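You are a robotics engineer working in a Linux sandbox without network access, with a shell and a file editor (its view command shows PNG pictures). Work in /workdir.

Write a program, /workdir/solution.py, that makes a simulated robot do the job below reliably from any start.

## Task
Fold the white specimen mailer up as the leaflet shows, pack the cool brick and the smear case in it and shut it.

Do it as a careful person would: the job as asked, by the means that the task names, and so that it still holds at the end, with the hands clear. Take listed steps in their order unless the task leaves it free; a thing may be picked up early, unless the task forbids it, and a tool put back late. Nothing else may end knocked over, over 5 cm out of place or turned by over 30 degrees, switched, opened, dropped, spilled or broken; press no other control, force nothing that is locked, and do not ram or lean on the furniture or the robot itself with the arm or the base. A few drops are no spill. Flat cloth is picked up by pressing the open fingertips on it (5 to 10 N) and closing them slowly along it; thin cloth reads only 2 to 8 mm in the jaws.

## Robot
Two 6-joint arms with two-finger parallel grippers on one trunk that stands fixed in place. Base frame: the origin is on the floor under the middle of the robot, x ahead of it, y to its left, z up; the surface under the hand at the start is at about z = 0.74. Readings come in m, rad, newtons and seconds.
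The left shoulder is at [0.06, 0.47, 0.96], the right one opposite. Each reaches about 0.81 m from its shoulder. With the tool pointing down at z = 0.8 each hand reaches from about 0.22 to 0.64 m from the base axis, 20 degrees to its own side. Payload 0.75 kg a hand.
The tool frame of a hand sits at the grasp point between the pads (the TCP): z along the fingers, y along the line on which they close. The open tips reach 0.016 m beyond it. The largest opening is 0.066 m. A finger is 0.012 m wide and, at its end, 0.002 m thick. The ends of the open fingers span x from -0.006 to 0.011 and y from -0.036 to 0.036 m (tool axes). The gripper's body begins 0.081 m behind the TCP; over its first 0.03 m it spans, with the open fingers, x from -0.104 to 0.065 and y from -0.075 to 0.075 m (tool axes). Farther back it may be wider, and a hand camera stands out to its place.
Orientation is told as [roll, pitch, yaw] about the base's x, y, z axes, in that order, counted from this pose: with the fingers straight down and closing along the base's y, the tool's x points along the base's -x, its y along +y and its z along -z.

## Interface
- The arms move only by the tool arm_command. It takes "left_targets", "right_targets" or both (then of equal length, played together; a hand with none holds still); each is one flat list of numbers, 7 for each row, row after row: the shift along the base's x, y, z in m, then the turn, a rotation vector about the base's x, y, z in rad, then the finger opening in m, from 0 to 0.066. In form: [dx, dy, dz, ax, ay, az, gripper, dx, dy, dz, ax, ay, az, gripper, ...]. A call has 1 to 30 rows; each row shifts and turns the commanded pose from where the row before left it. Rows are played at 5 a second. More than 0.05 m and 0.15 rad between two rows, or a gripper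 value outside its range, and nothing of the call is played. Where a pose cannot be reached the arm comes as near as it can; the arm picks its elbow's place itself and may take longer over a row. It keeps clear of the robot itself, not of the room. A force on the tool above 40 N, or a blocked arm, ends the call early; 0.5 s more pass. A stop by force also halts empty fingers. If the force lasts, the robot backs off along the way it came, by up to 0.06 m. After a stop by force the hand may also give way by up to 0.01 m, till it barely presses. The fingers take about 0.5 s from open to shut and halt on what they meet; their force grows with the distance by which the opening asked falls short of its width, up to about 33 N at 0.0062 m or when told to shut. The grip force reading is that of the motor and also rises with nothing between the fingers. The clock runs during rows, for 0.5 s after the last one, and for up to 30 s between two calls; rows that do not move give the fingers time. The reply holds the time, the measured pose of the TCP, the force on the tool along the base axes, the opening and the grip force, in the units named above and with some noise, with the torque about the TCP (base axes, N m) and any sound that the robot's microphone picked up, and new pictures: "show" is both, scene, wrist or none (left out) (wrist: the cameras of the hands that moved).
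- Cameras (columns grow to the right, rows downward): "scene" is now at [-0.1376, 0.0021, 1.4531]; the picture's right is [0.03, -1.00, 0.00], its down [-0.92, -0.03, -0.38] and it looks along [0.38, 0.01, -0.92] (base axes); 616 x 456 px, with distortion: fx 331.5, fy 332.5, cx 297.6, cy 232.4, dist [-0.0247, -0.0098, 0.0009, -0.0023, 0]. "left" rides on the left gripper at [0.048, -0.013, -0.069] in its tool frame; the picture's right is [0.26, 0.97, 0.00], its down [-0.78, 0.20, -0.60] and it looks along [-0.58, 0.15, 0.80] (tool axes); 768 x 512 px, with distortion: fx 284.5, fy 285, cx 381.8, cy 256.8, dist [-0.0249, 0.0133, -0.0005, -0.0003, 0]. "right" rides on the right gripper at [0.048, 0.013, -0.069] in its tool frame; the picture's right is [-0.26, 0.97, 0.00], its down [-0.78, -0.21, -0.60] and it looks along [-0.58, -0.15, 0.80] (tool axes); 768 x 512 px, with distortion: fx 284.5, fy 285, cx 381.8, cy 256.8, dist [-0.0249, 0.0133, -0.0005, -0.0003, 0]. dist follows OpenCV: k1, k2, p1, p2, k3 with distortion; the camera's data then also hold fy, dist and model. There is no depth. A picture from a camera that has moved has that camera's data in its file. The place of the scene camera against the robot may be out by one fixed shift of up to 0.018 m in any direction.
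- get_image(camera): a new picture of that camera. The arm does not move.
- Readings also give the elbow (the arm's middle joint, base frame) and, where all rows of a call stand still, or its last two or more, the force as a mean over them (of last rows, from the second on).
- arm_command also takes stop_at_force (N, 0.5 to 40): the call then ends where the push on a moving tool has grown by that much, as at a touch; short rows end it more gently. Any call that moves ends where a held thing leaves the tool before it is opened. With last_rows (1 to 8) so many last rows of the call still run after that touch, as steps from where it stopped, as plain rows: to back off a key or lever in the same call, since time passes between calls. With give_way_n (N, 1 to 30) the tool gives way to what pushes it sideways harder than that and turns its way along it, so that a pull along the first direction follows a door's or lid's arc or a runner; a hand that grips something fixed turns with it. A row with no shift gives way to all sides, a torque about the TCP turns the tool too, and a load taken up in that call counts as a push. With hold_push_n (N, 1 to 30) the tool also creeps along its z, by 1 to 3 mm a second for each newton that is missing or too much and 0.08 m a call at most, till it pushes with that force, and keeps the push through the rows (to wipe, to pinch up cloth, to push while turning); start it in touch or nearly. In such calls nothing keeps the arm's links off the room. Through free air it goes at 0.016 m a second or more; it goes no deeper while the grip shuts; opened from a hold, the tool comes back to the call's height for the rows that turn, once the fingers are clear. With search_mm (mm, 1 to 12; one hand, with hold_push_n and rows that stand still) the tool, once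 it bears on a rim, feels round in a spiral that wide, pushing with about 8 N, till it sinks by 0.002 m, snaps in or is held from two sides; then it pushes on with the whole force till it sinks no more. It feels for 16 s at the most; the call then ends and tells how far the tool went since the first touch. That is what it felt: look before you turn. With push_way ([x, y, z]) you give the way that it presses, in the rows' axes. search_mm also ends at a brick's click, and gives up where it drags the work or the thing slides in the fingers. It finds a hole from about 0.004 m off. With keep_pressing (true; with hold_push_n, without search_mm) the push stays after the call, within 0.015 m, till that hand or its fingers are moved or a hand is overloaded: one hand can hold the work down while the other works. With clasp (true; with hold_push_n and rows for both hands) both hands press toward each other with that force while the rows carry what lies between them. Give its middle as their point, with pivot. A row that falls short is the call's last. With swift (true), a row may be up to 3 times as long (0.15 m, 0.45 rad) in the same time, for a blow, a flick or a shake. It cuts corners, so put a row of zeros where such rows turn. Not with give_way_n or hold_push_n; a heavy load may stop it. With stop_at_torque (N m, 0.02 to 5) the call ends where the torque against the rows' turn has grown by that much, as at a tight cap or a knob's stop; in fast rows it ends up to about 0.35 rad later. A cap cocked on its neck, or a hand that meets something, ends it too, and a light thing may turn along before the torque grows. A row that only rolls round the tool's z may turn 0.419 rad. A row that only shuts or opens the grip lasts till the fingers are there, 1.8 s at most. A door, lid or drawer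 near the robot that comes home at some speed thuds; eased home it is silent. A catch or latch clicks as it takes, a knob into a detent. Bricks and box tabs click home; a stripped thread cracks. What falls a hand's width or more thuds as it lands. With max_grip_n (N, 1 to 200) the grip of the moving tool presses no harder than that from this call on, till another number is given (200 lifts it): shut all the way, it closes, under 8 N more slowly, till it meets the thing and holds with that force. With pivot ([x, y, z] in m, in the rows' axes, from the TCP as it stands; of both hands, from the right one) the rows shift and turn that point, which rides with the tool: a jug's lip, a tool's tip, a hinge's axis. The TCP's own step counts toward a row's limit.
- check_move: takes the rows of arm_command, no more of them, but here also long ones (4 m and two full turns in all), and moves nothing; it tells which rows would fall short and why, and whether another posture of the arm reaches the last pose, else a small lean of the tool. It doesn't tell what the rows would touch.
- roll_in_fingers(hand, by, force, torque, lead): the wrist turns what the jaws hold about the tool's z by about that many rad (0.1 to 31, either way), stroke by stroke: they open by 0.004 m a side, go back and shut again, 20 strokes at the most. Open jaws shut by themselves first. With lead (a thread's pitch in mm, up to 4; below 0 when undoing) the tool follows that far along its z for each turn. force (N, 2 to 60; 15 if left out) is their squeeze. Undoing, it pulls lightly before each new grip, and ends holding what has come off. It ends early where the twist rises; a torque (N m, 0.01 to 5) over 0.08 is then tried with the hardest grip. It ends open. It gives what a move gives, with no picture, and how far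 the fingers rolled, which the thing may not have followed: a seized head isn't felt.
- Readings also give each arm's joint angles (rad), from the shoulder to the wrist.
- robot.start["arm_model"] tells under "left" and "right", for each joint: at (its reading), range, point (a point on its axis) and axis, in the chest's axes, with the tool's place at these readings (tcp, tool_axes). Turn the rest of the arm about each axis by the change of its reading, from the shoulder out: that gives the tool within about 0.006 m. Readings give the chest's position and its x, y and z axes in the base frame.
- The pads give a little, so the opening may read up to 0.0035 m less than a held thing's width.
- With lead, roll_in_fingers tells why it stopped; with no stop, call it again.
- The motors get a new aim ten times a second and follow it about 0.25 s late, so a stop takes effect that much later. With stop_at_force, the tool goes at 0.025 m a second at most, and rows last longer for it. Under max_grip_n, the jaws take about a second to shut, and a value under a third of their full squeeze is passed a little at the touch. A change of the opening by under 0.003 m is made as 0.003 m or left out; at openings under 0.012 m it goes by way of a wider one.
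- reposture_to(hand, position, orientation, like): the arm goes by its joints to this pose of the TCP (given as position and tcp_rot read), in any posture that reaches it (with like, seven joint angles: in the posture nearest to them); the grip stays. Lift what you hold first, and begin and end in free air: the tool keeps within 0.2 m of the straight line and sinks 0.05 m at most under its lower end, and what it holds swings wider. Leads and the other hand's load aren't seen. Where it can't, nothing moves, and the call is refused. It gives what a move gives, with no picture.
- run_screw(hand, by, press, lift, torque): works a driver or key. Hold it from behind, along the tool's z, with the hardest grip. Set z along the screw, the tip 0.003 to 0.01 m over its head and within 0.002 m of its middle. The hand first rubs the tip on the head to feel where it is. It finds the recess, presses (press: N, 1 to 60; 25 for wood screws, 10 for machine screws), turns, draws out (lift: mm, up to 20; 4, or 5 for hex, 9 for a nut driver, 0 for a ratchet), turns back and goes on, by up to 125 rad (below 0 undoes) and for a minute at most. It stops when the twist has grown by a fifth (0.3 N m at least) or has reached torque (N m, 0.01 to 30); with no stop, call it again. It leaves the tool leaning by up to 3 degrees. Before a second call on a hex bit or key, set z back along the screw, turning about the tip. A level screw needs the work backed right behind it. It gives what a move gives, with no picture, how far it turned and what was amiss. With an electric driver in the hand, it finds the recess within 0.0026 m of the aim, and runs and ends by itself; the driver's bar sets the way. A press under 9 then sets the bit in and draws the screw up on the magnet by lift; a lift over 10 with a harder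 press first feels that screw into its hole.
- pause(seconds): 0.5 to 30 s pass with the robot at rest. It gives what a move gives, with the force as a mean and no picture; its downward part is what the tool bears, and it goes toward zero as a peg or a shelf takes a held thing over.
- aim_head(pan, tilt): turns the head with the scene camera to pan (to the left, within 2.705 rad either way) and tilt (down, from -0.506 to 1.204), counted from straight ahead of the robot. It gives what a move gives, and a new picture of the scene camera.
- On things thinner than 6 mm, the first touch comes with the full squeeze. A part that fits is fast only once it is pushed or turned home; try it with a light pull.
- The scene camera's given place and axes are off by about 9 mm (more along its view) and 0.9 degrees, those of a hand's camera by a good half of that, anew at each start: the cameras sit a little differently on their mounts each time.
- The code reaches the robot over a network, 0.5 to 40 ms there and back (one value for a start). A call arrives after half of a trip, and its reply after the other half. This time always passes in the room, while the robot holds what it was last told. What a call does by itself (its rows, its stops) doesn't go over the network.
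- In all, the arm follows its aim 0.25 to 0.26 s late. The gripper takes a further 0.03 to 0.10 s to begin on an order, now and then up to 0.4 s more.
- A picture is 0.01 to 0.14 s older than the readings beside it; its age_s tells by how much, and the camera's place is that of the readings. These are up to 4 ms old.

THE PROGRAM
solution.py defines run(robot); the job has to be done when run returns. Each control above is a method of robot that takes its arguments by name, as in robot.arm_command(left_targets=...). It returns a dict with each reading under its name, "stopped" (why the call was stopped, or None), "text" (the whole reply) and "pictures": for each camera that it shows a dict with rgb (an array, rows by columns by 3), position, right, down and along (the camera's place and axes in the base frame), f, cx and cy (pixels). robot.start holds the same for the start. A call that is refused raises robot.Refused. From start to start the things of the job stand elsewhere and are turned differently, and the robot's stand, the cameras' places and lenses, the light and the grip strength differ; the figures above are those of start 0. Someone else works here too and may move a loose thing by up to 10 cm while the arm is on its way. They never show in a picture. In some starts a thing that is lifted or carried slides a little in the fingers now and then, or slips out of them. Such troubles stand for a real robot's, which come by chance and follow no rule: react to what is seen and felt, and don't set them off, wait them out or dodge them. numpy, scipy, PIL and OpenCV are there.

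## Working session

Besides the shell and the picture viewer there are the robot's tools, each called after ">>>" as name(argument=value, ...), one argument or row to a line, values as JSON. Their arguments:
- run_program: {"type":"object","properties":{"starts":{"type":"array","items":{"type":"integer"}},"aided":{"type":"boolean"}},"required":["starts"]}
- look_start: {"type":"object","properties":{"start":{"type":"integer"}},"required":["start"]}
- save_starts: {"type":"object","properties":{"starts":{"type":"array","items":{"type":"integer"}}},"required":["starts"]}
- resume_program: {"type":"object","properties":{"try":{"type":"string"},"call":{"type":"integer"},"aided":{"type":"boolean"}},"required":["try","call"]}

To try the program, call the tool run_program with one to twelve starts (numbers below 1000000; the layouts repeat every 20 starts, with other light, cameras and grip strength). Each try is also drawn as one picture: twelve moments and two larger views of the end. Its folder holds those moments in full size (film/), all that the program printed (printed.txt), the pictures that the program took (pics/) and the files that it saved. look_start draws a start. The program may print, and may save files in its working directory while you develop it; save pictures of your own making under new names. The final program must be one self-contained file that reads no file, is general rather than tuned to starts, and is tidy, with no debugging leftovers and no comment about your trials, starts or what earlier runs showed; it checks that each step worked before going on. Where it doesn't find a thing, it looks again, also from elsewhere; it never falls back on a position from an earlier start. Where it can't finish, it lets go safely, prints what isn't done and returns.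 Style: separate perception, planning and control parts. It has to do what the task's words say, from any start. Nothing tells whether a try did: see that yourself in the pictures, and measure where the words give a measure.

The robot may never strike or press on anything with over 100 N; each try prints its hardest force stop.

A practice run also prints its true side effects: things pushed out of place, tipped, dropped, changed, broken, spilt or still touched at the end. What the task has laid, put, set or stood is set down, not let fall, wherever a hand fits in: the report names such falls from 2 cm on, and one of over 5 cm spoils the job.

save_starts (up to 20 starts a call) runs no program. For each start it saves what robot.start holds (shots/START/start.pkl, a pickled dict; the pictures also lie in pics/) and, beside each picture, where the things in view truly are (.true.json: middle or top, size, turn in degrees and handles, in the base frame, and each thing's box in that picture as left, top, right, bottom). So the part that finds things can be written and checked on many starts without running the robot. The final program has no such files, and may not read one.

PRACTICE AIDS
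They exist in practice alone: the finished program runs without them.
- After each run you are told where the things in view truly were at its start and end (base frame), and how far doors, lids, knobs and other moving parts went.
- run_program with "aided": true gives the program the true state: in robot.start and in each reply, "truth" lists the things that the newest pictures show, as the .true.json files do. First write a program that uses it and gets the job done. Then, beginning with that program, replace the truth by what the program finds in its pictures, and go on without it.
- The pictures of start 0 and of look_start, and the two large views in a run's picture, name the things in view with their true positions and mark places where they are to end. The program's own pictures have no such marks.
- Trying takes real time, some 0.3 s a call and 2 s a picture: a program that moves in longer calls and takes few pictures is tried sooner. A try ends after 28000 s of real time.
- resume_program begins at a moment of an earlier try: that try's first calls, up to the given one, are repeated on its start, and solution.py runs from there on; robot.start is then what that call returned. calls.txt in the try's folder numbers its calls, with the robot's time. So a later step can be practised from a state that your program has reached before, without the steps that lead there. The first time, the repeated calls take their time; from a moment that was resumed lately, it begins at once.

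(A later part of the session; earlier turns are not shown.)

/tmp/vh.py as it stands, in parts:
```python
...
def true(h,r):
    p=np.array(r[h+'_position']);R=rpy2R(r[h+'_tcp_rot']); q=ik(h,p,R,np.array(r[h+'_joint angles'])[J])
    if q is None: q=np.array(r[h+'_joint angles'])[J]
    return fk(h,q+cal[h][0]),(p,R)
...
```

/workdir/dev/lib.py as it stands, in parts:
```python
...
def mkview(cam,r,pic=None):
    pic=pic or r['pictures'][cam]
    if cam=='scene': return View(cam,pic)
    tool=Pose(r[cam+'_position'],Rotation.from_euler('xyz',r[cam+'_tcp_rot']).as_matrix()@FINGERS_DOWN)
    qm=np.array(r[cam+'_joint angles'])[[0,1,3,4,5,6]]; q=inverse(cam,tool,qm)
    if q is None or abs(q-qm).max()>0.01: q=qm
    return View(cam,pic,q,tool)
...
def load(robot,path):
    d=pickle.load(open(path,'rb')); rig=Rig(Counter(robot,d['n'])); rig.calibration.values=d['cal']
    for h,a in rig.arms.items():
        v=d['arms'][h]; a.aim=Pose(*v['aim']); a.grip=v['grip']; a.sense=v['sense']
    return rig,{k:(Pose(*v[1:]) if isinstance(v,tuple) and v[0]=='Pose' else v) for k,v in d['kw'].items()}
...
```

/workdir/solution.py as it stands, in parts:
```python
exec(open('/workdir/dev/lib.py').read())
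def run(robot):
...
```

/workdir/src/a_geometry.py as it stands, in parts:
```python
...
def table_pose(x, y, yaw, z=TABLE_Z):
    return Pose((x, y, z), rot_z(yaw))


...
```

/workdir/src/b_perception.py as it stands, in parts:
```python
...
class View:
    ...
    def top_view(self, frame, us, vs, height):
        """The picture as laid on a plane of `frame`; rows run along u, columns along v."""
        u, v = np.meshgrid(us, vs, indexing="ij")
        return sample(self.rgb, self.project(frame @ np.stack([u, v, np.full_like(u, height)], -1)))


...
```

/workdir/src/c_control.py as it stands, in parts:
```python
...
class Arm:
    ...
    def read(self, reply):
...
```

```bash
cd /workdir; cat src/b_perception.py src/d_plan.py src/e_job.py
```

```text
# ======================================================================================
# Perception
# ======================================================================================

class View:
    """One picture with its lens, and the pose of its camera as read and as now believed."""

    def __init__(self, camera, picture, joints=None, tool=None):
        self.camera, self.joints = camera, joints
        self.focal = np.array([picture["f"], picture.get("fy", picture["f"])], float)
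        self.centre = np.array([picture["cx"], picture["cy"]], float)
        self.dist = np.array(picture.get("dist", np.zeros(5)), float)
        axes = np.array([picture["right"], picture["down"], picture["along"]], float).T
        self.read = Pose(picture["position"], Rotation.from_matrix(axes).as_matrix())
        self.mount = None if tool is None else tool.inverse() @ self.read
        self.pose = self.read
        self.raw = np.asarray(picture["rgb"])

    @property
    def rgb(self):
        return cv2.GaussianBlur(self.raw.astype(np.float32), (0, 0), 0.7)

    def project(self, points, pose=None):
        pose = pose or self.pose
        local = (points - pose.p) @ pose.R
        depth = np.maximum(local[..., 2], 1e-3)
        x, y = local[..., 0] / depth, local[..., 1] / depth
        k1, k2, p1, p2, k3 = self.dist
        r2 = np.minimum(x * x + y * y, 3.0)
        radial = 1 + r2 * (k1 + r2 * (k2 + r2 * k3))
        bent = np.stack([x * radial + 2 * p1 * x * y + p2 * (r2 + 2 * x * x),
                         y * radial + p1 * (r2 + 2 * y * y) + 2 * p2 * x * y], -1)
        return bent * self.focal + self.centre

    def rays(self, pixels):
        lens = np.array([[self.focal[0], 0, self.centre[0]], [0, self.focal[1], self.centre[1]], [0, 0, 1]])
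        flat = cv2.undistortPoints(np.asarray(pixels, float).reshape(-1, 1, 2), lens, self.dist)[:, 0]
        return np.c_[flat, np.ones(len(flat))] @ self.pose.R.T

    def on_level(self, pixels, z):
        rays = self.rays(pixels)
        return self.pose.p + rays * ((z - self.pose.p[2]) / rays[:, 2])[:, None]

    def top_view(self, frame, us, vs, height):
        """The picture as laid on a plane of `frame`; rows run along u, columns along v."""
        u, v = np.meshgrid(us, vs, indexing="ij")
        return sample(self.rgb, self.project(frame @ np.stack([u, v, np.full_like(u, height)], -1)))


def sample(image, pixels):
    grid = np.clip(pixels, -50, 5000).astype(np.float32)
    return cv2.remap(image, grid[..., 0], grid[..., 1], cv2.INTER_LINEAR, borderMode=cv2.BORDER_CONSTANT)


def warmth(rgb):
    """Red against blue: about 0 on card, clearly negative on the table, whatever the shade."""
    return np.log((rgb[..., 0] + 6) / (rgb[..., 2] + 6))


def card_or_table(rgb):
    """+1 where a top view shows card, -1 where it shows the table, 0 elsewhere."""
    grey, warm = rgb.mean(-1), warmth(rgb)
    lit = grey > 0.42 * np.percentile(grey, 97)
    if lit.sum() < 50:
        return np.zeros(grey.shape, np.float32)
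    cold, white = np.percentile(warm[lit], 15), np.median(warm[rgb[..., 0] >= np.percentile(rgb[..., 0], 96)])
    split = (cold + white) / 2
    return (lit * np.where(warm > split, 1.0 * (warm < white + 0.2), -1.0)).astype(np.float32)


def match_blank(view, frame, reach, turns, scales=(1.0,)):
    """Best match of the flat blank's shape near `frame`: (score, shift u, shift v, turn, scale)."""
    cell, half = 4 * MM, 0.32
    grid = np.arange(-half - reach, half + reach, cell)
    seen = card_or_table(view.top_view(frame, grid, grid, CARD))
    size = int(2 * half / cell)
    best = (-np.inf,)
    for scale in scales:
        for turn in turns:
            shape = np.zeros((size, size), np.uint8)
            for panel in PANELS.values():
                corners = (panel.outline @ rot_z(turn)[:2, :2].T * scale + half) / cell
                cv2.fillPoly(shape, [np.round(corners[:, ::-1] * 16).astype(np.int32)], 1, shift=4)
            template = 2 * shape.astype(np.float32) - cv2.dilate(shape, np.ones((11, 11), np.uint8))
            _, top, _, (column, row) = cv2.minMaxLoc(cv2.matchTemplate(seen, template, cv2.TM_CCORR))
            score = top / np.abs(template).sum() * scale
            if score > best[0]:
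                best = (score, row * cell - reach, column * cell - reach, turn, scale)
    return best


def rim_samples(step=4 * MM):
    """Points along the free rim of each panel in the flat blank, with the outward direction."""
    samples = {}
    for name, panel in PANELS.items():
        found = []
        for a, b in zip(panel.outline, np.roll(panel.outline, -1, 0)):
            length = np.linalg.norm(b - a)
            if length < 9 * MM:
                continue
            count = max(1, int((length - 3 * MM) / step))
            along = (b - a) / length
            for distance in 1.5 * MM + (np.arange(count) + 0.5) / count * (length - 3 * MM):
                found.append(np.r_[a + distance * along, along[1], -along[0]])
        samples[name] = np.array(found).reshape(-1, 4)
    return samples


def inside_polygon(outline, points):
    a, b = outline[None], np.roll(outline, -1, 0)[None]
    x, y = points[:, :1], points[:, 1:2]
    straddles = (a[..., 1] > y) != (b[..., 1] > y)
    crossing = a[..., 0] + (y - a[..., 1]) * (b[..., 0] - a[..., 0]) / (b[..., 1] - a[..., 1] + 1e-12)
    return (straddles & (x < crossing)).sum(1) % 2 == 1


def flat_rim():
    """The flat blank's outer rim: points on its upper face, and outward directions."""
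    rim = np.vstack(list(rim_samples().values()))
    covered = np.zeros(len(rim), bool)
    for panel in PANELS.values():
        covered |= inside_polygon(panel.outline, rim[:, :2] + 6 * MM * rim[:, 2:])
    rim = rim[~covered]
    return np.c_[rim[:, :2], np.full(len(rim), CARD)], np.c_[rim[:, 2:], np.zeros(len(rim))]


FLAT_RIM, FLAT_OUTWARD = flat_rim()


def image_normals(view, points, along, outward, pose=None):
    """Pixels of edge points and the edge's outward unit normal in the picture."""
    pixels = view.project(points, pose)
    tangent = view.project(points + MM * along, pose) - pixels
    normals = tangent[:, ::-1] * (1, -1) / (np.linalg.norm(tangent, axis=1, keepdims=True) + 1e-9)
    sense = np.sign(((view.project(points + MM * outward, pose) - pixels) * normals).sum(1))
    return pixels, normals * sense[:, None]


def strongest_step(strength, allowed, offsets, radius):
    """For each row of a profile, the offset of its best allowed peak, and that peak's height."""
    rows = np.arange(len(strength))
    peaks = np.zeros(strength.shape, bool)
    peaks[:, 1:-1] = (strength[:, 1:-1] >= strength[:, :-2]) & (strength[:, 1:-1] >= strength[:, 2:])
    score = strength * (peaks & allowed) * np.exp(-0.5 * (offsets / radius) ** 2)
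    k = np.clip(score.argmax(1), 1, len(offsets) - 2)
    a, b, c = strength[rows, k - 1], strength[rows, k], strength[rows, k + 1]
    fine = np.clip(0.5 * (a - c) / np.minimum(a - 2 * b + c, -1e-3), -1, 1)
    return offsets[k] + fine * (offsets[1] - offsets[0]), b * (score[rows, k] > 0)


def card_edges(rgb, pixels, normals, radius):
    """Finds the step from card to table along each normal: the pixels, and which were found."""
    offsets = np.arange(-radius - 5, radius + 5.01, 0.5)
    profile = sample(rgb, pixels[:, None] + offsets[None, :, None] * normals[:, None])
    inner, outer = profile[:, 4:-16], profile[:, 20:]
    strength = profile[:, 9:-11, 0] - profile[:, 11:-9, 0]
    allowed = ((warmth(inner) - warmth(outer) > 0.2) & (inner[..., 0] > 1.25 * outer[..., 0])
               & (outer[..., 2] > 0.42 * inner[..., 2]))
    offset, height = strongest_step(strength, allowed, offsets[10:-10], radius)
    return pixels + offset[:, None] * normals, height > 5


class Sighting:
    """The flat blank's rim as found in one view, and the camera's pose against the blank."""

    def __init__(self, view, blank):
        self.view = view
        _, du, dv, turn, scale = match_blank(view, blank, 0.12, np.radians(np.arange(-9, 9.1, 3)), (0.93, 1.0, 1.07))
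        relative = (blank @ table_pose(du, dv, turn, 0)).inverse() @ view.pose
        self.camera = Pose(relative.p / scale, relative.R)
        rgb, along = view.rgb, np.cross((0, 0, 1), FLAT_OUTWARD)
        for radius in (20, 12, 8, 5, 3, 3):
            pixels, normals = image_normals(view, FLAT_RIM, along, FLAT_OUTWARD, self.camera)
            found, ok = card_edges(rgb, pixels, normals, radius)
            self.points, self.pixels, self.normals = FLAT_RIM[ok], found[ok], normals[ok]
            fit = least_squares(
                lambda x: np.r_[self.misfit(self.camera @ nudge(x)), radius * x[:3], 10 * radius * x[3:]],
                np.zeros(6), loss="cauchy", f_scale=max(0.4, radius / 6), x_scale=0.01, max_nfev=15)
            self.camera = self.camera @ nudge(fit.x)
        misfit = self.misfit(self.camera)
        close = np.abs(misfit) < 0.7
        self.good = close.sum() > max(90, 0.75 * len(misfit))
        slopes = np.array([(self.misfit(self.camera @ nudge(1e-5 * e)) - misfit)[close] / 1e-5 for e in np.eye(6)])
        doubt = np.linalg.inv(slopes @ slopes.T / 0.7 ** 2 + np.eye(6)) + np.diag([0.0012] * 3 + [0.0003] * 3) ** 2
        self.weights = np.linalg.cholesky(np.linalg.inv(doubt)).T

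    def misfit(self, camera):
        return ((self.view.project(self.points, camera) - self.pixels) * self.normals).sum(1)

    def disagreement(self, camera):
        """How far another camera pose is from the sighted one, in units of what is to be expected."""
        change = self.camera.inverse() @ camera
        return self.weights @ np.r_[cv2.Rodrigues(change.R)[0][:, 0], change.p]


class Calibration:
    """What the readings miss: each arm's joint offsets, and how each camera sits on its mount."""

    SPREAD = np.r_[[0.03, 0.015, 0.015, 0.06, 0.06, 0.06], [0.007] * 3, [0.004] * 3]

    def __init__(self):
        self.values = {"left": np.zeros(12), "right": np.zeros(12), "scene": np.zeros(6)}

    def offsets(self, hand):
        return self.values[hand][:6]

    def camera_pose(self, view, values=None):
        own = (values or self.values)[view.camera]
        if view.camera == "scene":
            return view.read @ nudge(own)
        return forward(view.camera, view.joints + own[:6]) @ view.mount @ nudge(own[6:])

    def solve(self, sightings, blank):
        """Fits it all to sightings of the blank lying still: the blank's pose, and each sighting's strain."""
        def unpack(x):
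            return {"left": x[:12], "right": x[12:24], "scene": x[24:30]}, blank @ table_pose(*x[30:34])

        def strains(x):
            values, pose = unpack(x)
            return np.array([s.disagreement(pose.inverse() @ self.camera_pose(s.view, values)) for s in sightings])

        spread = np.r_[self.SPREAD, self.SPREAD, [0.015] * 3, [0.012] * 3, 0.05, 0.05, 0.1, 0.0005]
        x, trust = np.zeros(len(spread)), np.ones(len(sightings))
        for _ in range(4):
            x = least_squares(lambda y: np.r_[(strains(y) * trust[:, None]).ravel(), y / spread], x,
                              x_scale=spread, max_nfev=8).x
            strain = np.sqrt((strains(x) ** 2).mean(1))
            trust = 1 / np.sqrt(1 + (strain / 1.5) ** 2)
        self.values, pose = unpack(x)
        return pose, strain


# ======================================================================================
# Planning
# ======================================================================================

def rpy_pose(position, roll, pitch, yaw):
    return Pose(position, rot_z(yaw) @ rot_y(pitch) @ rot_x(roll) @ FINGERS_DOWN)


def parked(hand):
    return rpy_pose((0.30, 0.40 * SIDE[hand], 1.0), 0, 0, 0)


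def attitude(lean_u, lean_v, yaw):
    """Fingers down, turned by `yaw`, with the wrist leaning toward u and v; all in degrees.

    At no yaw the fingers close along v and the camera is on the robot's side.
    """
    return rot_vec(np.radians([-lean_v, lean_u, 0])) @ rot_z(np.radians(yaw)) @ FINGERS_DOWN


def lowest_corner(R, opening=0.0, outward=None):
    """The lowest corner of the fingertips (tool frame); of one pad only if the way `outward` to it is given."""
    sides = (1, -1) if outward is None else (np.sign(R[:, 1] @ outward),)
    across = opening / 2 + (TIP_THICKNESS if outward is None else 0)
    corners = np.array([(x, s * across, TIP[2]) for x in TIP_EDGES for s in sides])
    return corners[np.argmin(corners @ R[2])]


def placed(point, R, contact=TIP):
    """The tool pose that has `contact` (tool frame) at `point`."""
    return Pose(np.asarray(point, float) - R @ contact, R)


def survey_poses(hand, blank):
    """Hand poses from which the camera sees the blank, in postures that differ in every joint."""
    s = SIDE[hand]
    shift = np.clip(s * blank.p[1], -0.02, 0.12)
    spots = [(0.30, 0.10, 0.93, 0, 0, 0.5), (0.33, 0.08, 0.92, -0.6, 0, 0), (0.30, 0.08, 0.84, -0.15, -0.3, -0.3),
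             (0.36, 0.24, 0.87, -0.55, 0, -1.57), (0.33, 0.15, 0.96, 0.1, 0.2, -1.57),
             (0.44, 0.17, 0.90, -0.2, 0.3, -2.1), (0.42, 0.11, 0.92, -0.35, 0, -2.8)]
    return [rpy_pose((x, s * (y + shift), z), s * roll, pitch, s * yaw) for x, y, z, roll, pitch, yaw in spots]


# ======================================================================================
# The job
# ======================================================================================

def find_blank(view):
    middle = table_pose(0.35, 0, 0)
    score, du, dv, turn, _ = match_blank(view, middle, 0.3, np.radians(np.arange(-60, 61, 4)))
    return score, middle @ table_pose(du, dv, turn, 0)


def survey(rig):
    rig.travel({hand: parked(hand) for hand in HANDS})
    rig.take(rig.robot.aim_head(pan=0.0, tilt=0.95))
    view = rig.look("scene")
    score, blank = find_blank(view)
    sightings = [Sighting(view, blank)]
    for hand in HANDS:
        for pose in survey_poses(hand, blank):
            rig.travel({hand: pose})
            rig.grip({hand: OPEN}, rows=2)
            sightings.append(Sighting(rig.look(hand), blank))
        rig.travel({hand: parked(hand)})
    blank, strain = rig.calibration.solve([s for s in sightings if s.good], blank)
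    print(score, [s.good for s in sightings], strain)
    return blank
```

```bash
cd /workdir; cat dev/lib.py dev/clear.py dev/sheet.py
```

```text
import glob,pickle,json
for _f in sorted(glob.glob('/workdir/src/[a-y]_*.py')): exec(compile(open(_f).read(),_f,'exec'))
np.set_printoptions(precision=2,suppress=True,linewidth=200)
def mkview(cam,r,pic=None):
    pic=pic or r['pictures'][cam]
    if cam=='scene': return View(cam,pic)
    tool=Pose(r[cam+'_position'],Rotation.from_euler('xyz',r[cam+'_tcp_rot']).as_matrix()@FINGERS_DOWN)
    qm=np.array(r[cam+'_joint angles'])[[0,1,3,4,5,6]]; q=inverse(cam,tool,qm)
    if q is None or abs(q-qm).max()>0.01: q=qm
    return View(cam,pic,q,tool)
NAMES={'front wall':'front','back wall':'back','tuck flap':'tuck','lid':'lid'}
for _s in HANDS:
    for a,b in (('front ear','front ear'),('back ear','back ear'),('lid wing','wing'),('outer wall','outer'),('wall top','top'),('inner wall','inner')): NAMES[f'{_s} {a}']=f'{_s} {b}'
def truth(reply):
    ang={};other={}
    for t in reply.get('truth',[]):
        n=t['name'].replace('white specimen mailer','').strip()
        if 'now' in t: ang[NAMES[n]]=t['now']
        else: other[n or 'box']=t
    return ang,other
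def short(n): return ''.join(w[0] for w in n.split()).upper() if ' ' in n else n
def tell(rig,tag=''):
    ang,o=truth(rig.reply); b=o.get('box',{})
    extra=[l for l in rig.reply['text'].split('\n') if not l.startswith(('time_s','left_','right_','chest','head')) and 'joints allow' not in l]
    print(f"#{rig.robot.n} {tag}",' '.join(f'{short(k)}={v:.1f}' for k,v in sorted(ang.items()) if abs(v)>0.9),f'n{len(ang)}',[round(x*1000) for x in b.get('centre',[])],b.get('yaw'),b.get('tilt') or '',*extra)
class Counter:
    def __init__(s,r,n=0): s._r=r; s.n=n; s.start=r.start; s.Refused=r.Refused
    def __getattr__(s,k):
        f=getattr(s._r,k)
        def g(**kw): s.n+=1; return f(**kw)
        return g
def save(rig,name,**kw):
    r=rig.robot; rig.robot=None; rep=rig.reply; rig.reply=None
    d=dict(arms={h:dict(vars(a),aim=(a.aim.p,a.aim.R),reading=None) for h,a in rig.arms.items()},cal=rig.calibration.values,n=r.n,kw={k:(('Pose',v.p,v.R) if isinstance(v,Pose) else v) for k,v in kw.items()})
    pickle.dump(d,open(name+'.pkl','wb')); rig.robot=r; rig.reply=rep; print('saved',name,'at call',r.n)
def load(robot,path):
    d=pickle.load(open(path,'rb')); rig=Rig(Counter(robot,d['n'])); rig.calibration.values=d['cal']
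    for h,a in rig.arms.items():
        v=d['arms'][h]; a.aim=Pose(*v['aim']); a.grip=v['grip']; a.sense=v['sense']
    return rig,{k:(Pose(*v[1:]) if isinstance(v,tuple) and v[0]=='Pose' else v) for k,v in d['kw'].items()}
def tip(rig,h,box,c=TIP): return (box.inverse()@rig.tool(h)@c)*1000
def M(*a): return np.array(a,float)*MM
def snap(rig,name,cams=('scene',)):
    ims=[]
    for c in cams:
        v=rig.look(c); im=v.raw[...,::-1]
        if c=='scene': im=cv2.resize(im[60:330,130:490],None,fx=512/270,fy=512/270,interpolation=cv2.INTER_CUBIC)
        else: im=im[::-1,::-1]
        ims.append(im)
    cv2.imwrite(f'v_{rig.robot.n:03d}_{name}.jpg',np.hstack(ims))
import copy
SNAP={}; NOTES={}
def _plain(v):
    if isinstance(v,Pose): return ('Pose',v.p.copy(),v.R.copy())
    if isinstance(v,dict): return {k:_plain(x) for k,x in v.items()}
    return copy.deepcopy(v)
def _rich(v):
    if isinstance(v,tuple) and len(v)==3 and isinstance(v[0],str) and v[0]=='Pose': return Pose(*v[1:])
    if isinstance(v,dict): return {k:_rich(x) for k,x in v.items()}
    return v
def _snap(rig):
    if not hasattr(rig.robot,'n'): return
    SNAP[rig.robot.n]=_plain(dict(arms={h:dict(aim=a.aim,grip=a.grip,sense=a.sense,goal=a.goal,turning_point=a.turning_point,push=a.push) for h,a in rig.arms.items()},cal=rig.calibration.values,notes={k:(v() if callable(v) else v) for k,v in NOTES.items()}))
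def _wrap(name):
    f=getattr(Rig,name)
    def g(self,*a,**k):
        _snap(self)
        try: return f(self,*a,**k)
        finally: _snap(self)
    setattr(Rig,name,g)
for _n in ('play','grip','look'): _wrap(_n)
import atexit; atexit.register(lambda: SNAP and pickle.dump(SNAP,open('states.pkl','wb')))
def resume(robot,run,call):
    S=pickle.load(open(glob.glob(f'/workdir/runs/{run:03d}_*/states.pkl')[0],'rb')); SNAP.update({k:v for k,v in S.items() if k<=call})
    d=_rich(S[max(k for k in S if k<=call)]); rig=Rig(Counter(robot,call)); rig.calibration.values=d['cal']
    for h,a in rig.arms.items(): vars(a).update(d['arms'][h])
    NOTES.update(d['notes']); return rig
def true_box(rig):
    """Box pose from truth (yaw from panel centres where there are some)."""
    ang,o=truth(rig.reply); b=o['box']; c=np.array(b['centre']); yaw=np.radians(b['yaw']+90)
    return table_pose(c[0],c[1],yaw)
def ang(rig): return truth(rig.reply)[0]
def D(**k): return {n.replace('_',' '):np.radians(v) for n,v in k.items()}
def press(rig,h,pose,force,grip=None):
    g=None if grip is None else {h:grip}
    rig.follow({h:[pose.shifted((0,0,0.02))]},g,step=0.02,free=True)
    rig.follow({h:[pose.shifted((0,0,0.005))]},step=0.004,free=True)
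    rig.follow({h:[pose]},step=0.002,pushes={h:(0,0,-1)})
    at=Pose((*pose.p[:2],rig.tool(h).p[2]),pose.R)
    rig.follow({h:[pose]*2},pushes={h:[(0,0,-force/2),(0,0,-force)]})
    return at
def tipdown(pt,R,w=0): 
    c=lowest_corner(R,w); P=placed(pt,R,TIP); return P.shifted((0,0,pt[2]-(P@c)[2]))
def look_truth(rig): rig.look('scene')
LOG=[]
_send=Rig.send
def _logged(self,rows,options):
    ok=_send(self,rows,options)
    r=self.reply
    LOG.append(dict(n=getattr(self.robot,'n',0),moved=list(rows),opt=options,ok=ok,t=r['time_s'],**{h:dict(aim=(a.aim.p,a.aim.R),q=a.joints.copy(),F=np.array(r.get(h+'_mean force',r[h+'_contact_force'])),T=np.array(r[h+'_torque']),sense=a.sense.copy()) for h,a in self.arms.items()}))
    return ok
Rig.send=_logged
atexit.register(lambda: LOG and pickle.dump(LOG,open('log.pkl','wb')))
def TB(rig,look=True):
    """true box pose, refined from panel pivots"""
    if look: rig.look('scene')
    a,o=truth(rig.reply); b=o['box']; yaw=np.radians(b['yaw']+90); src=[(0,0)]; dst=[b['centre'][:2]]
    for t in rig.reply['truth']:
        n=NAMES.get(t['name'].replace('white specimen mailer','').strip())
        if n and PANELS[n].parent=='base': src.append(PANELS[n].pivot[:2]); dst.append(t['pivot'][:2])
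    src=np.array(src,float); dst=np.array(dst)
    f=lambda x: np.r_[((src@rot_z(x[2])[:2,:2].T+x[:2]-dst)/0.0003).ravel(),(x[2]-yaw)/0.005]
    x=least_squares(f,[*b['centre'][:2],yaw]).x
    return table_pose(x[0]+0.0015,x[1],x[2],0.7404)
"""Offline clearance checks (mm)."""
from scipy.spatial import ConvexHull
from functools import lru_cache
def _box(x,y,z): return np.array([(a,b,c) for a in x for b in y for c in z],float)
def _part(P):
    h=ConvexHull(P); eq=np.unique(h.equations.round(6),axis=0)
    E={tuple(sorted((s[i],s[(i+1)%3]))) for s in h.simplices for i in range(3)}
    pts=np.vstack([P[a]+np.linspace(0,1,int(np.linalg.norm(P[a]-P[b])/12)+2)[:,None]*(P[b]-P[a]) for a,b in E])
    return eq,P[h.vertices],np.unique(pts.round(1),axis=0)
@lru_cache(None)
def hand_parts(hand,w):
    h=w/2; parts={}
    for s,n in ((1,'f+'),(-1,'f-')):
        P=np.vstack([_box((-2,9),(h,h+2),(16.5,)),_box((-17,17),(h,h+20),(-20,)),_box((-24,25),(h,h+30),(-40,)),_box((-25,25),(h,h+40),(-81,))])*(1,s,1)
        parts[n]=_part(P)
    parts['body']=_part(_box((-35,22),(-75,75),(-81,-120)))
    parts['lump']=_part(np.vstack([_box((-120,-57),(-21,21),(-87,-135)),_box((-30,),(-21,21),(-100,-135))]))
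    c=-13*SIDE[hand]
    parts['cam']=_part(np.vstack([_box((36,65),(c-16,c+16),(-62,-110)),_box((20,),(c-16,c+16),(-81,-110))]))
    parts['wrist']=_part(_box((-38,38),(-38,38),(-120,-235)))
    return parts
def _cloud(panel):
    o=panel.outline*1000; lo,hi=o.min(0),o.max(0)
    g=np.stack(np.meshgrid(np.arange(lo[0]+3,hi[0],9),np.arange(lo[1]+3,hi[1],9)),-1).reshape(-1,2); g=g[inside_polygon(o,g)]
    rim=np.vstack([a+np.linspace(0,1,int(np.linalg.norm(b-a)/4)+2)[:,None]*(b-a) for a,b in zip(o,np.roll(o,-1,0))])
    P=np.vstack([g,rim]); return np.c_[P,np.full(len(P),1.4)]
CLOUD={n:_cloud(p) for n,p in PANELS.items()}
_names=np.concatenate([[n]*len(c) for n,c in CLOUD.items()])
def box_cloud(angles):
    P=panel_poses(angles); return np.vstack([c@P[n].R.T+P[n].p*1000 for n,c in CLOUD.items()])
def mm(pose): return Pose(pose.p*1000,pose.R)
def gaps(hand,pose,w,cloud,X,touch=(),other=None,yaw=0,floor_ok=True):
    """pose in the box frame; returns {label: gap mm}. touch: panels the fingers may touch."""
    T=mm(pose); L=T.inverse()@cloud; out={}
    near=np.linalg.norm(L-(0,0,-90),axis=1)<200; L=L[near]; N=_names[near]
    B=table_pose(X*1000,0,np.radians(yaw),740)
    for n,(eq,V,S) in hand_parts(hand,round(w)).items():
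        d=(L@eq[:,:3].T+eq[:,3]).max(1)-1.4
        if n[0]=='f': d=np.where(np.isin(N,touch),99,d)
        if len(d): k=d.argmin(); out[f'{n}/{short(N[k])}']=d[k]
        W=B@(T@S)
        if not(n[0]=='f' and floor_ok): out[f'{n}/table']=W[:,2].min()-740
        out[f'{n}/platform']=np.maximum(W[:,0]-186,W[:,2]-833).min()-15
        if other:
            O=mm(other[1]).inverse()@T; Q=O@S
            out[f'{n}/hand']=min((Q@e[:,:3].T+e[:,3]).max(1).min() for e,_,_ in hand_parts(OTHER[hand],round(other[2])).values())-10
    q=inverse(hand,table_pose(X,0,np.radians(yaw))@pose)
    if q is None: out['reach']=-50
    else:
        wr=(table_pose(X,0,np.radians(yaw))@pose)@np.array([0,0,-0.2])
        out['reach']=(0.585-np.linalg.norm(wr-shoulder(hand)))*1000+10; out['joints']=(joint_margin(q)-0.15)*100+10; out['sing']=(q[4]-0.25)*100+10
    return out
def worst(g,k=3): return ' '.join(f'{n}={v:.0f}' for n,v in sorted(g.items(),key=lambda e:e[1])[:k])
def draw(items,angles,name='/tmp/a.png',scale=1.3):
    """items: list of (hand,pose,w). Three views."""
    ims=[]; P=panel_poses(angles)
    for ax in (lambda p:(-p[:,1],-p[:,0]+60),lambda p:(p[:,0]-40,-p[:,2]+130),lambda p:(-p[:,1],-p[:,2]+130)):
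        im=np.full((int(440*scale),int(480*scale),3),255,np.uint8)
        def px(p): a,b=ax(p); return np.int32(np.c_[a+240,b+220]*scale)
        for n,pn in PANELS.items(): cv2.polylines(im,[px(1000*(P[n]@np.c_[pn.outline,np.full(len(pn.outline),CARD/2)]))],True,(0,0,0),1)
        for hand,pose,w in items:
            for n,(eq,V,S) in hand_parts(hand,round(w)).items(): cv2.polylines(im,[cv2.convexHull(px(mm(pose)@V))],True,(200,0,0) if hand=='left' else (0,0,200),1)
        ims.append(im)
    cv2.imwrite(name,np.hstack(ims))
import sys,glob,cv2,numpy as np,os
run=sys.argv[1] if len(sys.argv)>1 and sys.argv[1]!='-' else sorted(glob.glob('/workdir/runs/*'),key=os.path.getmtime)[-1]
fs=sorted(glob.glob(run+'/v_*.jpg'),key=lambda f:int(os.path.basename(f).split('_')[1]))
if len(sys.argv)>2: a,b=map(int,sys.argv[2].split(':')); fs=fs[a:b]
ims=[]
for f in fs:
    im=cv2.imread(f); cv2.putText(im,os.path.basename(f)[2:-4],(5,30),0,1,(0,255,255),2); ims.append(im)
W=max(i.shape[1] for i in ims); ims=[cv2.copyMakeBorder(i,0,0,0,W-i.shape[1],0) for i in ims]
best=max(range(1,7),key=lambda c:min(1700/(c*W),1300/(512*-(-len(ims)//c))))
while len(ims)%best: ims.append(ims[0]*0)
S=np.vstack([np.hstack(ims[i:i+best]) for i in range(0,len(ims),best)]); k=min(1,1700/S.shape[1],1300/S.shape[0])
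cv2.imwrite('/tmp/a.png',cv2.resize(S,None,fx=k,fy=k,interpolation=cv2.INTER_AREA)); print(run,len(fs))
```

```bash
cd /workdir; ls runs/035_start12 runs/035_start12/film runs/035_start12/pics; cat runs/035_start12/printed.txt; ls pics start0/pics
```

```text
runs/035_start12:
calls.txt
film
film.png
log.pkl
pics
printed.txt
solution.py
states.pkl
v_149_up.jpg

runs/035_start12/film:
00_191s.png
01_206s.png
02_206s.png
03_206s.png
04_206s.png
05_218s.png
06_218s.png
07_230s.png
08_243s.png
09_243s.png
10_244s.png
11_244s.png

runs/035_start12/pics:
149_scene.json
149_scene.png
150_scene.json
150_scene.png
159_scene.json
159_scene.png
183_scene.json
183_scene.png
184_right.json
184_right.png
[0.33 0.01 0.74] -0.5593936205934671
#124 hold [-29.72  22.35   5.61] [ 4.2 -6.3 17.3] back=75.5 LBE=-1.3 lid=18.0 n12 [323, 14, 741] -90.0 
#126 dragged [-25.55  19.61   5.57] [-9.4  4.7 21.9] back=74.1 LBE=-1.3 lid=18.0 RBE=-1.3 n12 [396, -2, 741] -90.0 
[ 0.4  -0.    0.74] -0.3022025275257335
#132 hold [-29.78  24.11   5.58] [ 4.  -5.9 26.1] back=74.1 LBE=-1.3 lid=18.0 n12 [401, 1, 741] -91.0 
#136 down [-121.69  -28.76    0.92] [-3.7 -8.6 11.1] back=74.1 LBE=-1.3 lid=18.0 n12 [401, 2, 741] -91.0 
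#137 in [-107.11  -29.43    0.97] [-14.1  -5.4   6.4] back=74.1 LBE=-1.3 lid=18.0 n12 [401, 3, 741] -90.0 
#138 3 [-106.98  -29.01    3.27] [-11.6   1.   -4.1] back=74.1 front=2.0 LBE=-1.3 lid=18.0 n12 [401, 3, 741] -90.0 
#139 6 [-106.75  -29.1     4.18] [-13.    1.8  -5. ] back=74.1 front=3.2 LBE=-1.3 lid=18.0 n12 [401, 3, 741] -90.0 
#140 10 [-106.8   -29.34    8.84] [-10.6   2.8  -5.6] back=74.1 front=7.9 LBE=-1.3 lid=18.0 n12 [401, 3, 741] -90.0 
#141 15 [-106.59  -29.38   11.4 ] [-9.8  1.3 -5.7] back=74.1 front=10.3 LBE=-1.3 lid=18.0 n12 [401, 3, 741] -90.0 
#142 20 [-68.12 -47.54  21.15] [ 0.1 -1.3 -2.7] back=74.1 LBE=-1.3 lid=18.0 RBE=-1.3 n12 [401, 3, 741] -90.0 
#143 25 [-73.34 -44.98  23.36] [ 0.6  0.5 -3.1] back=74.1 LBE=-1.3 lid=18.0 RBE=-1.3 n12 [401, 3, 741] -90.0 
#144 30 [-73.05 -45.14  26.47] [-0.1  1.3 -3.3] back=74.1 LBE=-1.3 lid=18.0 RBE=-1.3 n12 [401, 3, 741] -90.0 
#145 40 [-71.78 -45.22  32.87] [-0.9  1.  -3.5] back=74.1 LBE=-1.3 lid=18.0 RBE=-1.3 n12 [401, 3, 741] -90.0 
#146 50 [-72.57 -45.72  36.06] [ 0.   0.6 -3.3] back=74.1 LBE=-1.3 lid=18.0 RBE=-1.3 n12 [401, 3, 741] -90.0 
#147 60 [-72.56 -45.75  39.53] [ 0.5  0.  -3. ] back=74.1 LBE=-1.3 lid=18.0 RBE=-1.3 n12 [401, 3, 741] -90.0 
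pics:

start0/pics:
000_left.json
000_left.png
000_right.json
000_right.png
000_scene.json
000_scene.png
```

View /workdir/start0/pics/000_scene.png

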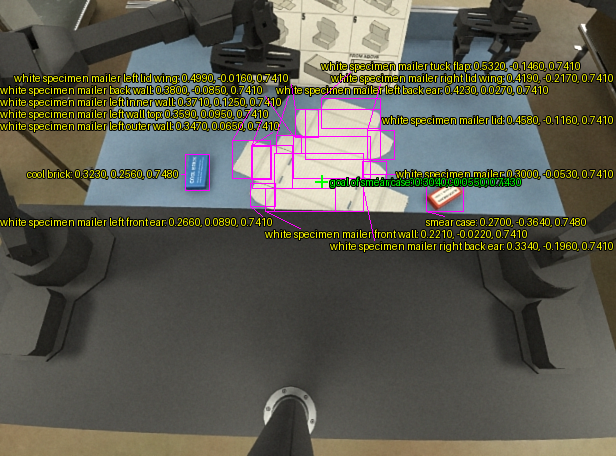

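```bash
cd /workdir; ls shots/0 shots/0/pics; python3 -c "
import json
d=json.load(open('shots/0/pics/000_scene.true.json'))
for t in (d if isinstance(d,list) else d.values()): print(str(t)[:330])
" | head -30
```

```text
shots/0:
pics
start.pkl

shots/0/pics:
000_left.json
000_left.png
000_left.true.json
000_right.json
000_right.png
000_right.true.json
000_scene.json
000_scene.png
000_scene.true.json
0.0
[{'name': 'white specimen mailer', 'centre': [0.3, -0.053, 0.741], 'size': [0.196, 0.113, 0.003], 'yaw': -112.0, 'tilt': 0, 'foot_top_z': [0.74, 0.743], 'box': [274, 153, 363, 211]}, {'name': 'cool brick', 'centre': [0.323, 0.256, 0.748], 'size': [0.1, 0.052, 0.016], 'yaw': 3.0, 'tilt': 0, 'foot_top_z': [0.74, 0.756], 'box': [18
```

```bash
cd /workdir; python3 - <<'E'
import cv2,numpy as np,json
ims=[]
for s in range(20):
    im=cv2.imread(f'shots/{s}/pics/000_scene.png')[0:240,80:560].copy()
    d=json.load(open(f'shots/{s}/pics/000_scene.true.json')); things=[v for v in d.values() if isinstance(v,list)][0]
    names={t['name'] for t in things if 'mailer' not in t['name']}
    b=[t for t in things if t['name']=='white specimen mailer'][0]
    cv2.putText(im,f"{s} {b['centre'][0]:.2f} {b['centre'][1]:.2f} {b['yaw']+90:.0f}",(5,230),0,0.7,(0,255,255),2); ims.append(im)
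    if s==0: print(names)
cv2.imwrite('/tmp/a.png',np.vstack([np.hstack(ims[i:i+4]) for i in range(0,20,4)]))
E
```

```text
{'smear case', 'cool brick'}
```

View /tmp/a.png

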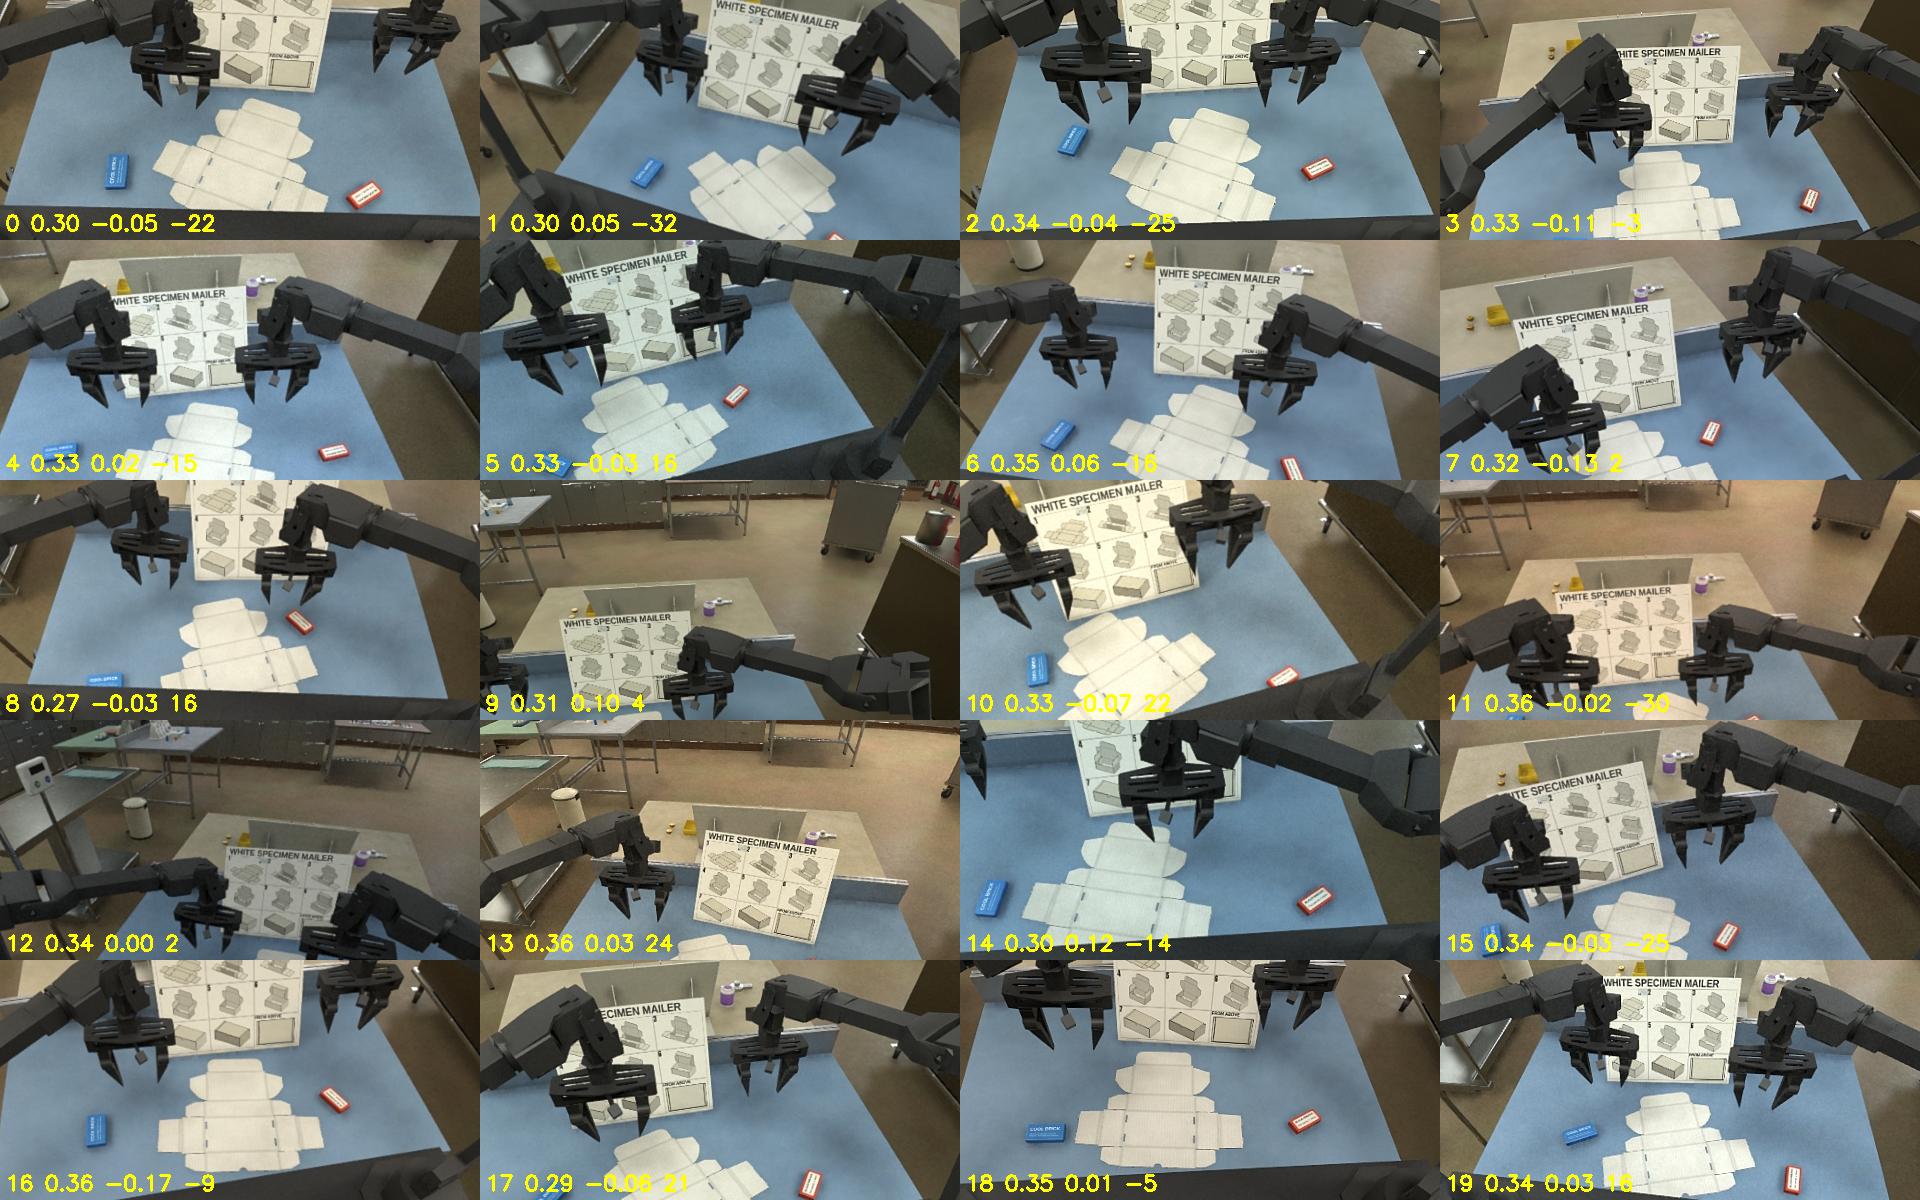

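```bash
cd /workdir; cat > /tmp/t.py <<'E'
exec(open('/workdir/dev/lib.py').read())
ims=[]
for s in range(20):
    r=pickle.load(open(f'shots/{s}/start.pkl','rb')); v=mkview('scene',r)
    us=np.arange(0.8,0.15,-0.002); vs=np.arange(0.45,-0.45,-0.002)
    im=np.clip(v.top_view(table_pose(0,0,0),us,vs,0),0,255).astype(np.uint8)[...,::-1].copy()
    for x in (0.2,0.6,0.65,0.7): cv2.line(im,(0,int((0.8-x)/0.002)),(450,int((0.8-x)/0.002)),(0,0,255),1)
    cv2.line(im,(225,0),(225,325),(0,0,255),1)
    cv2.putText(im,str(s),(5,30),0,1,(0,255,255),2); ims.append(im)
cv2.imwrite('/tmp/a.png',np.vstack([np.hstack(ims[i:i+4]) for i in range(0,20,4)]))
E
python3 /tmp/t.py
```

```text
(no output)
```

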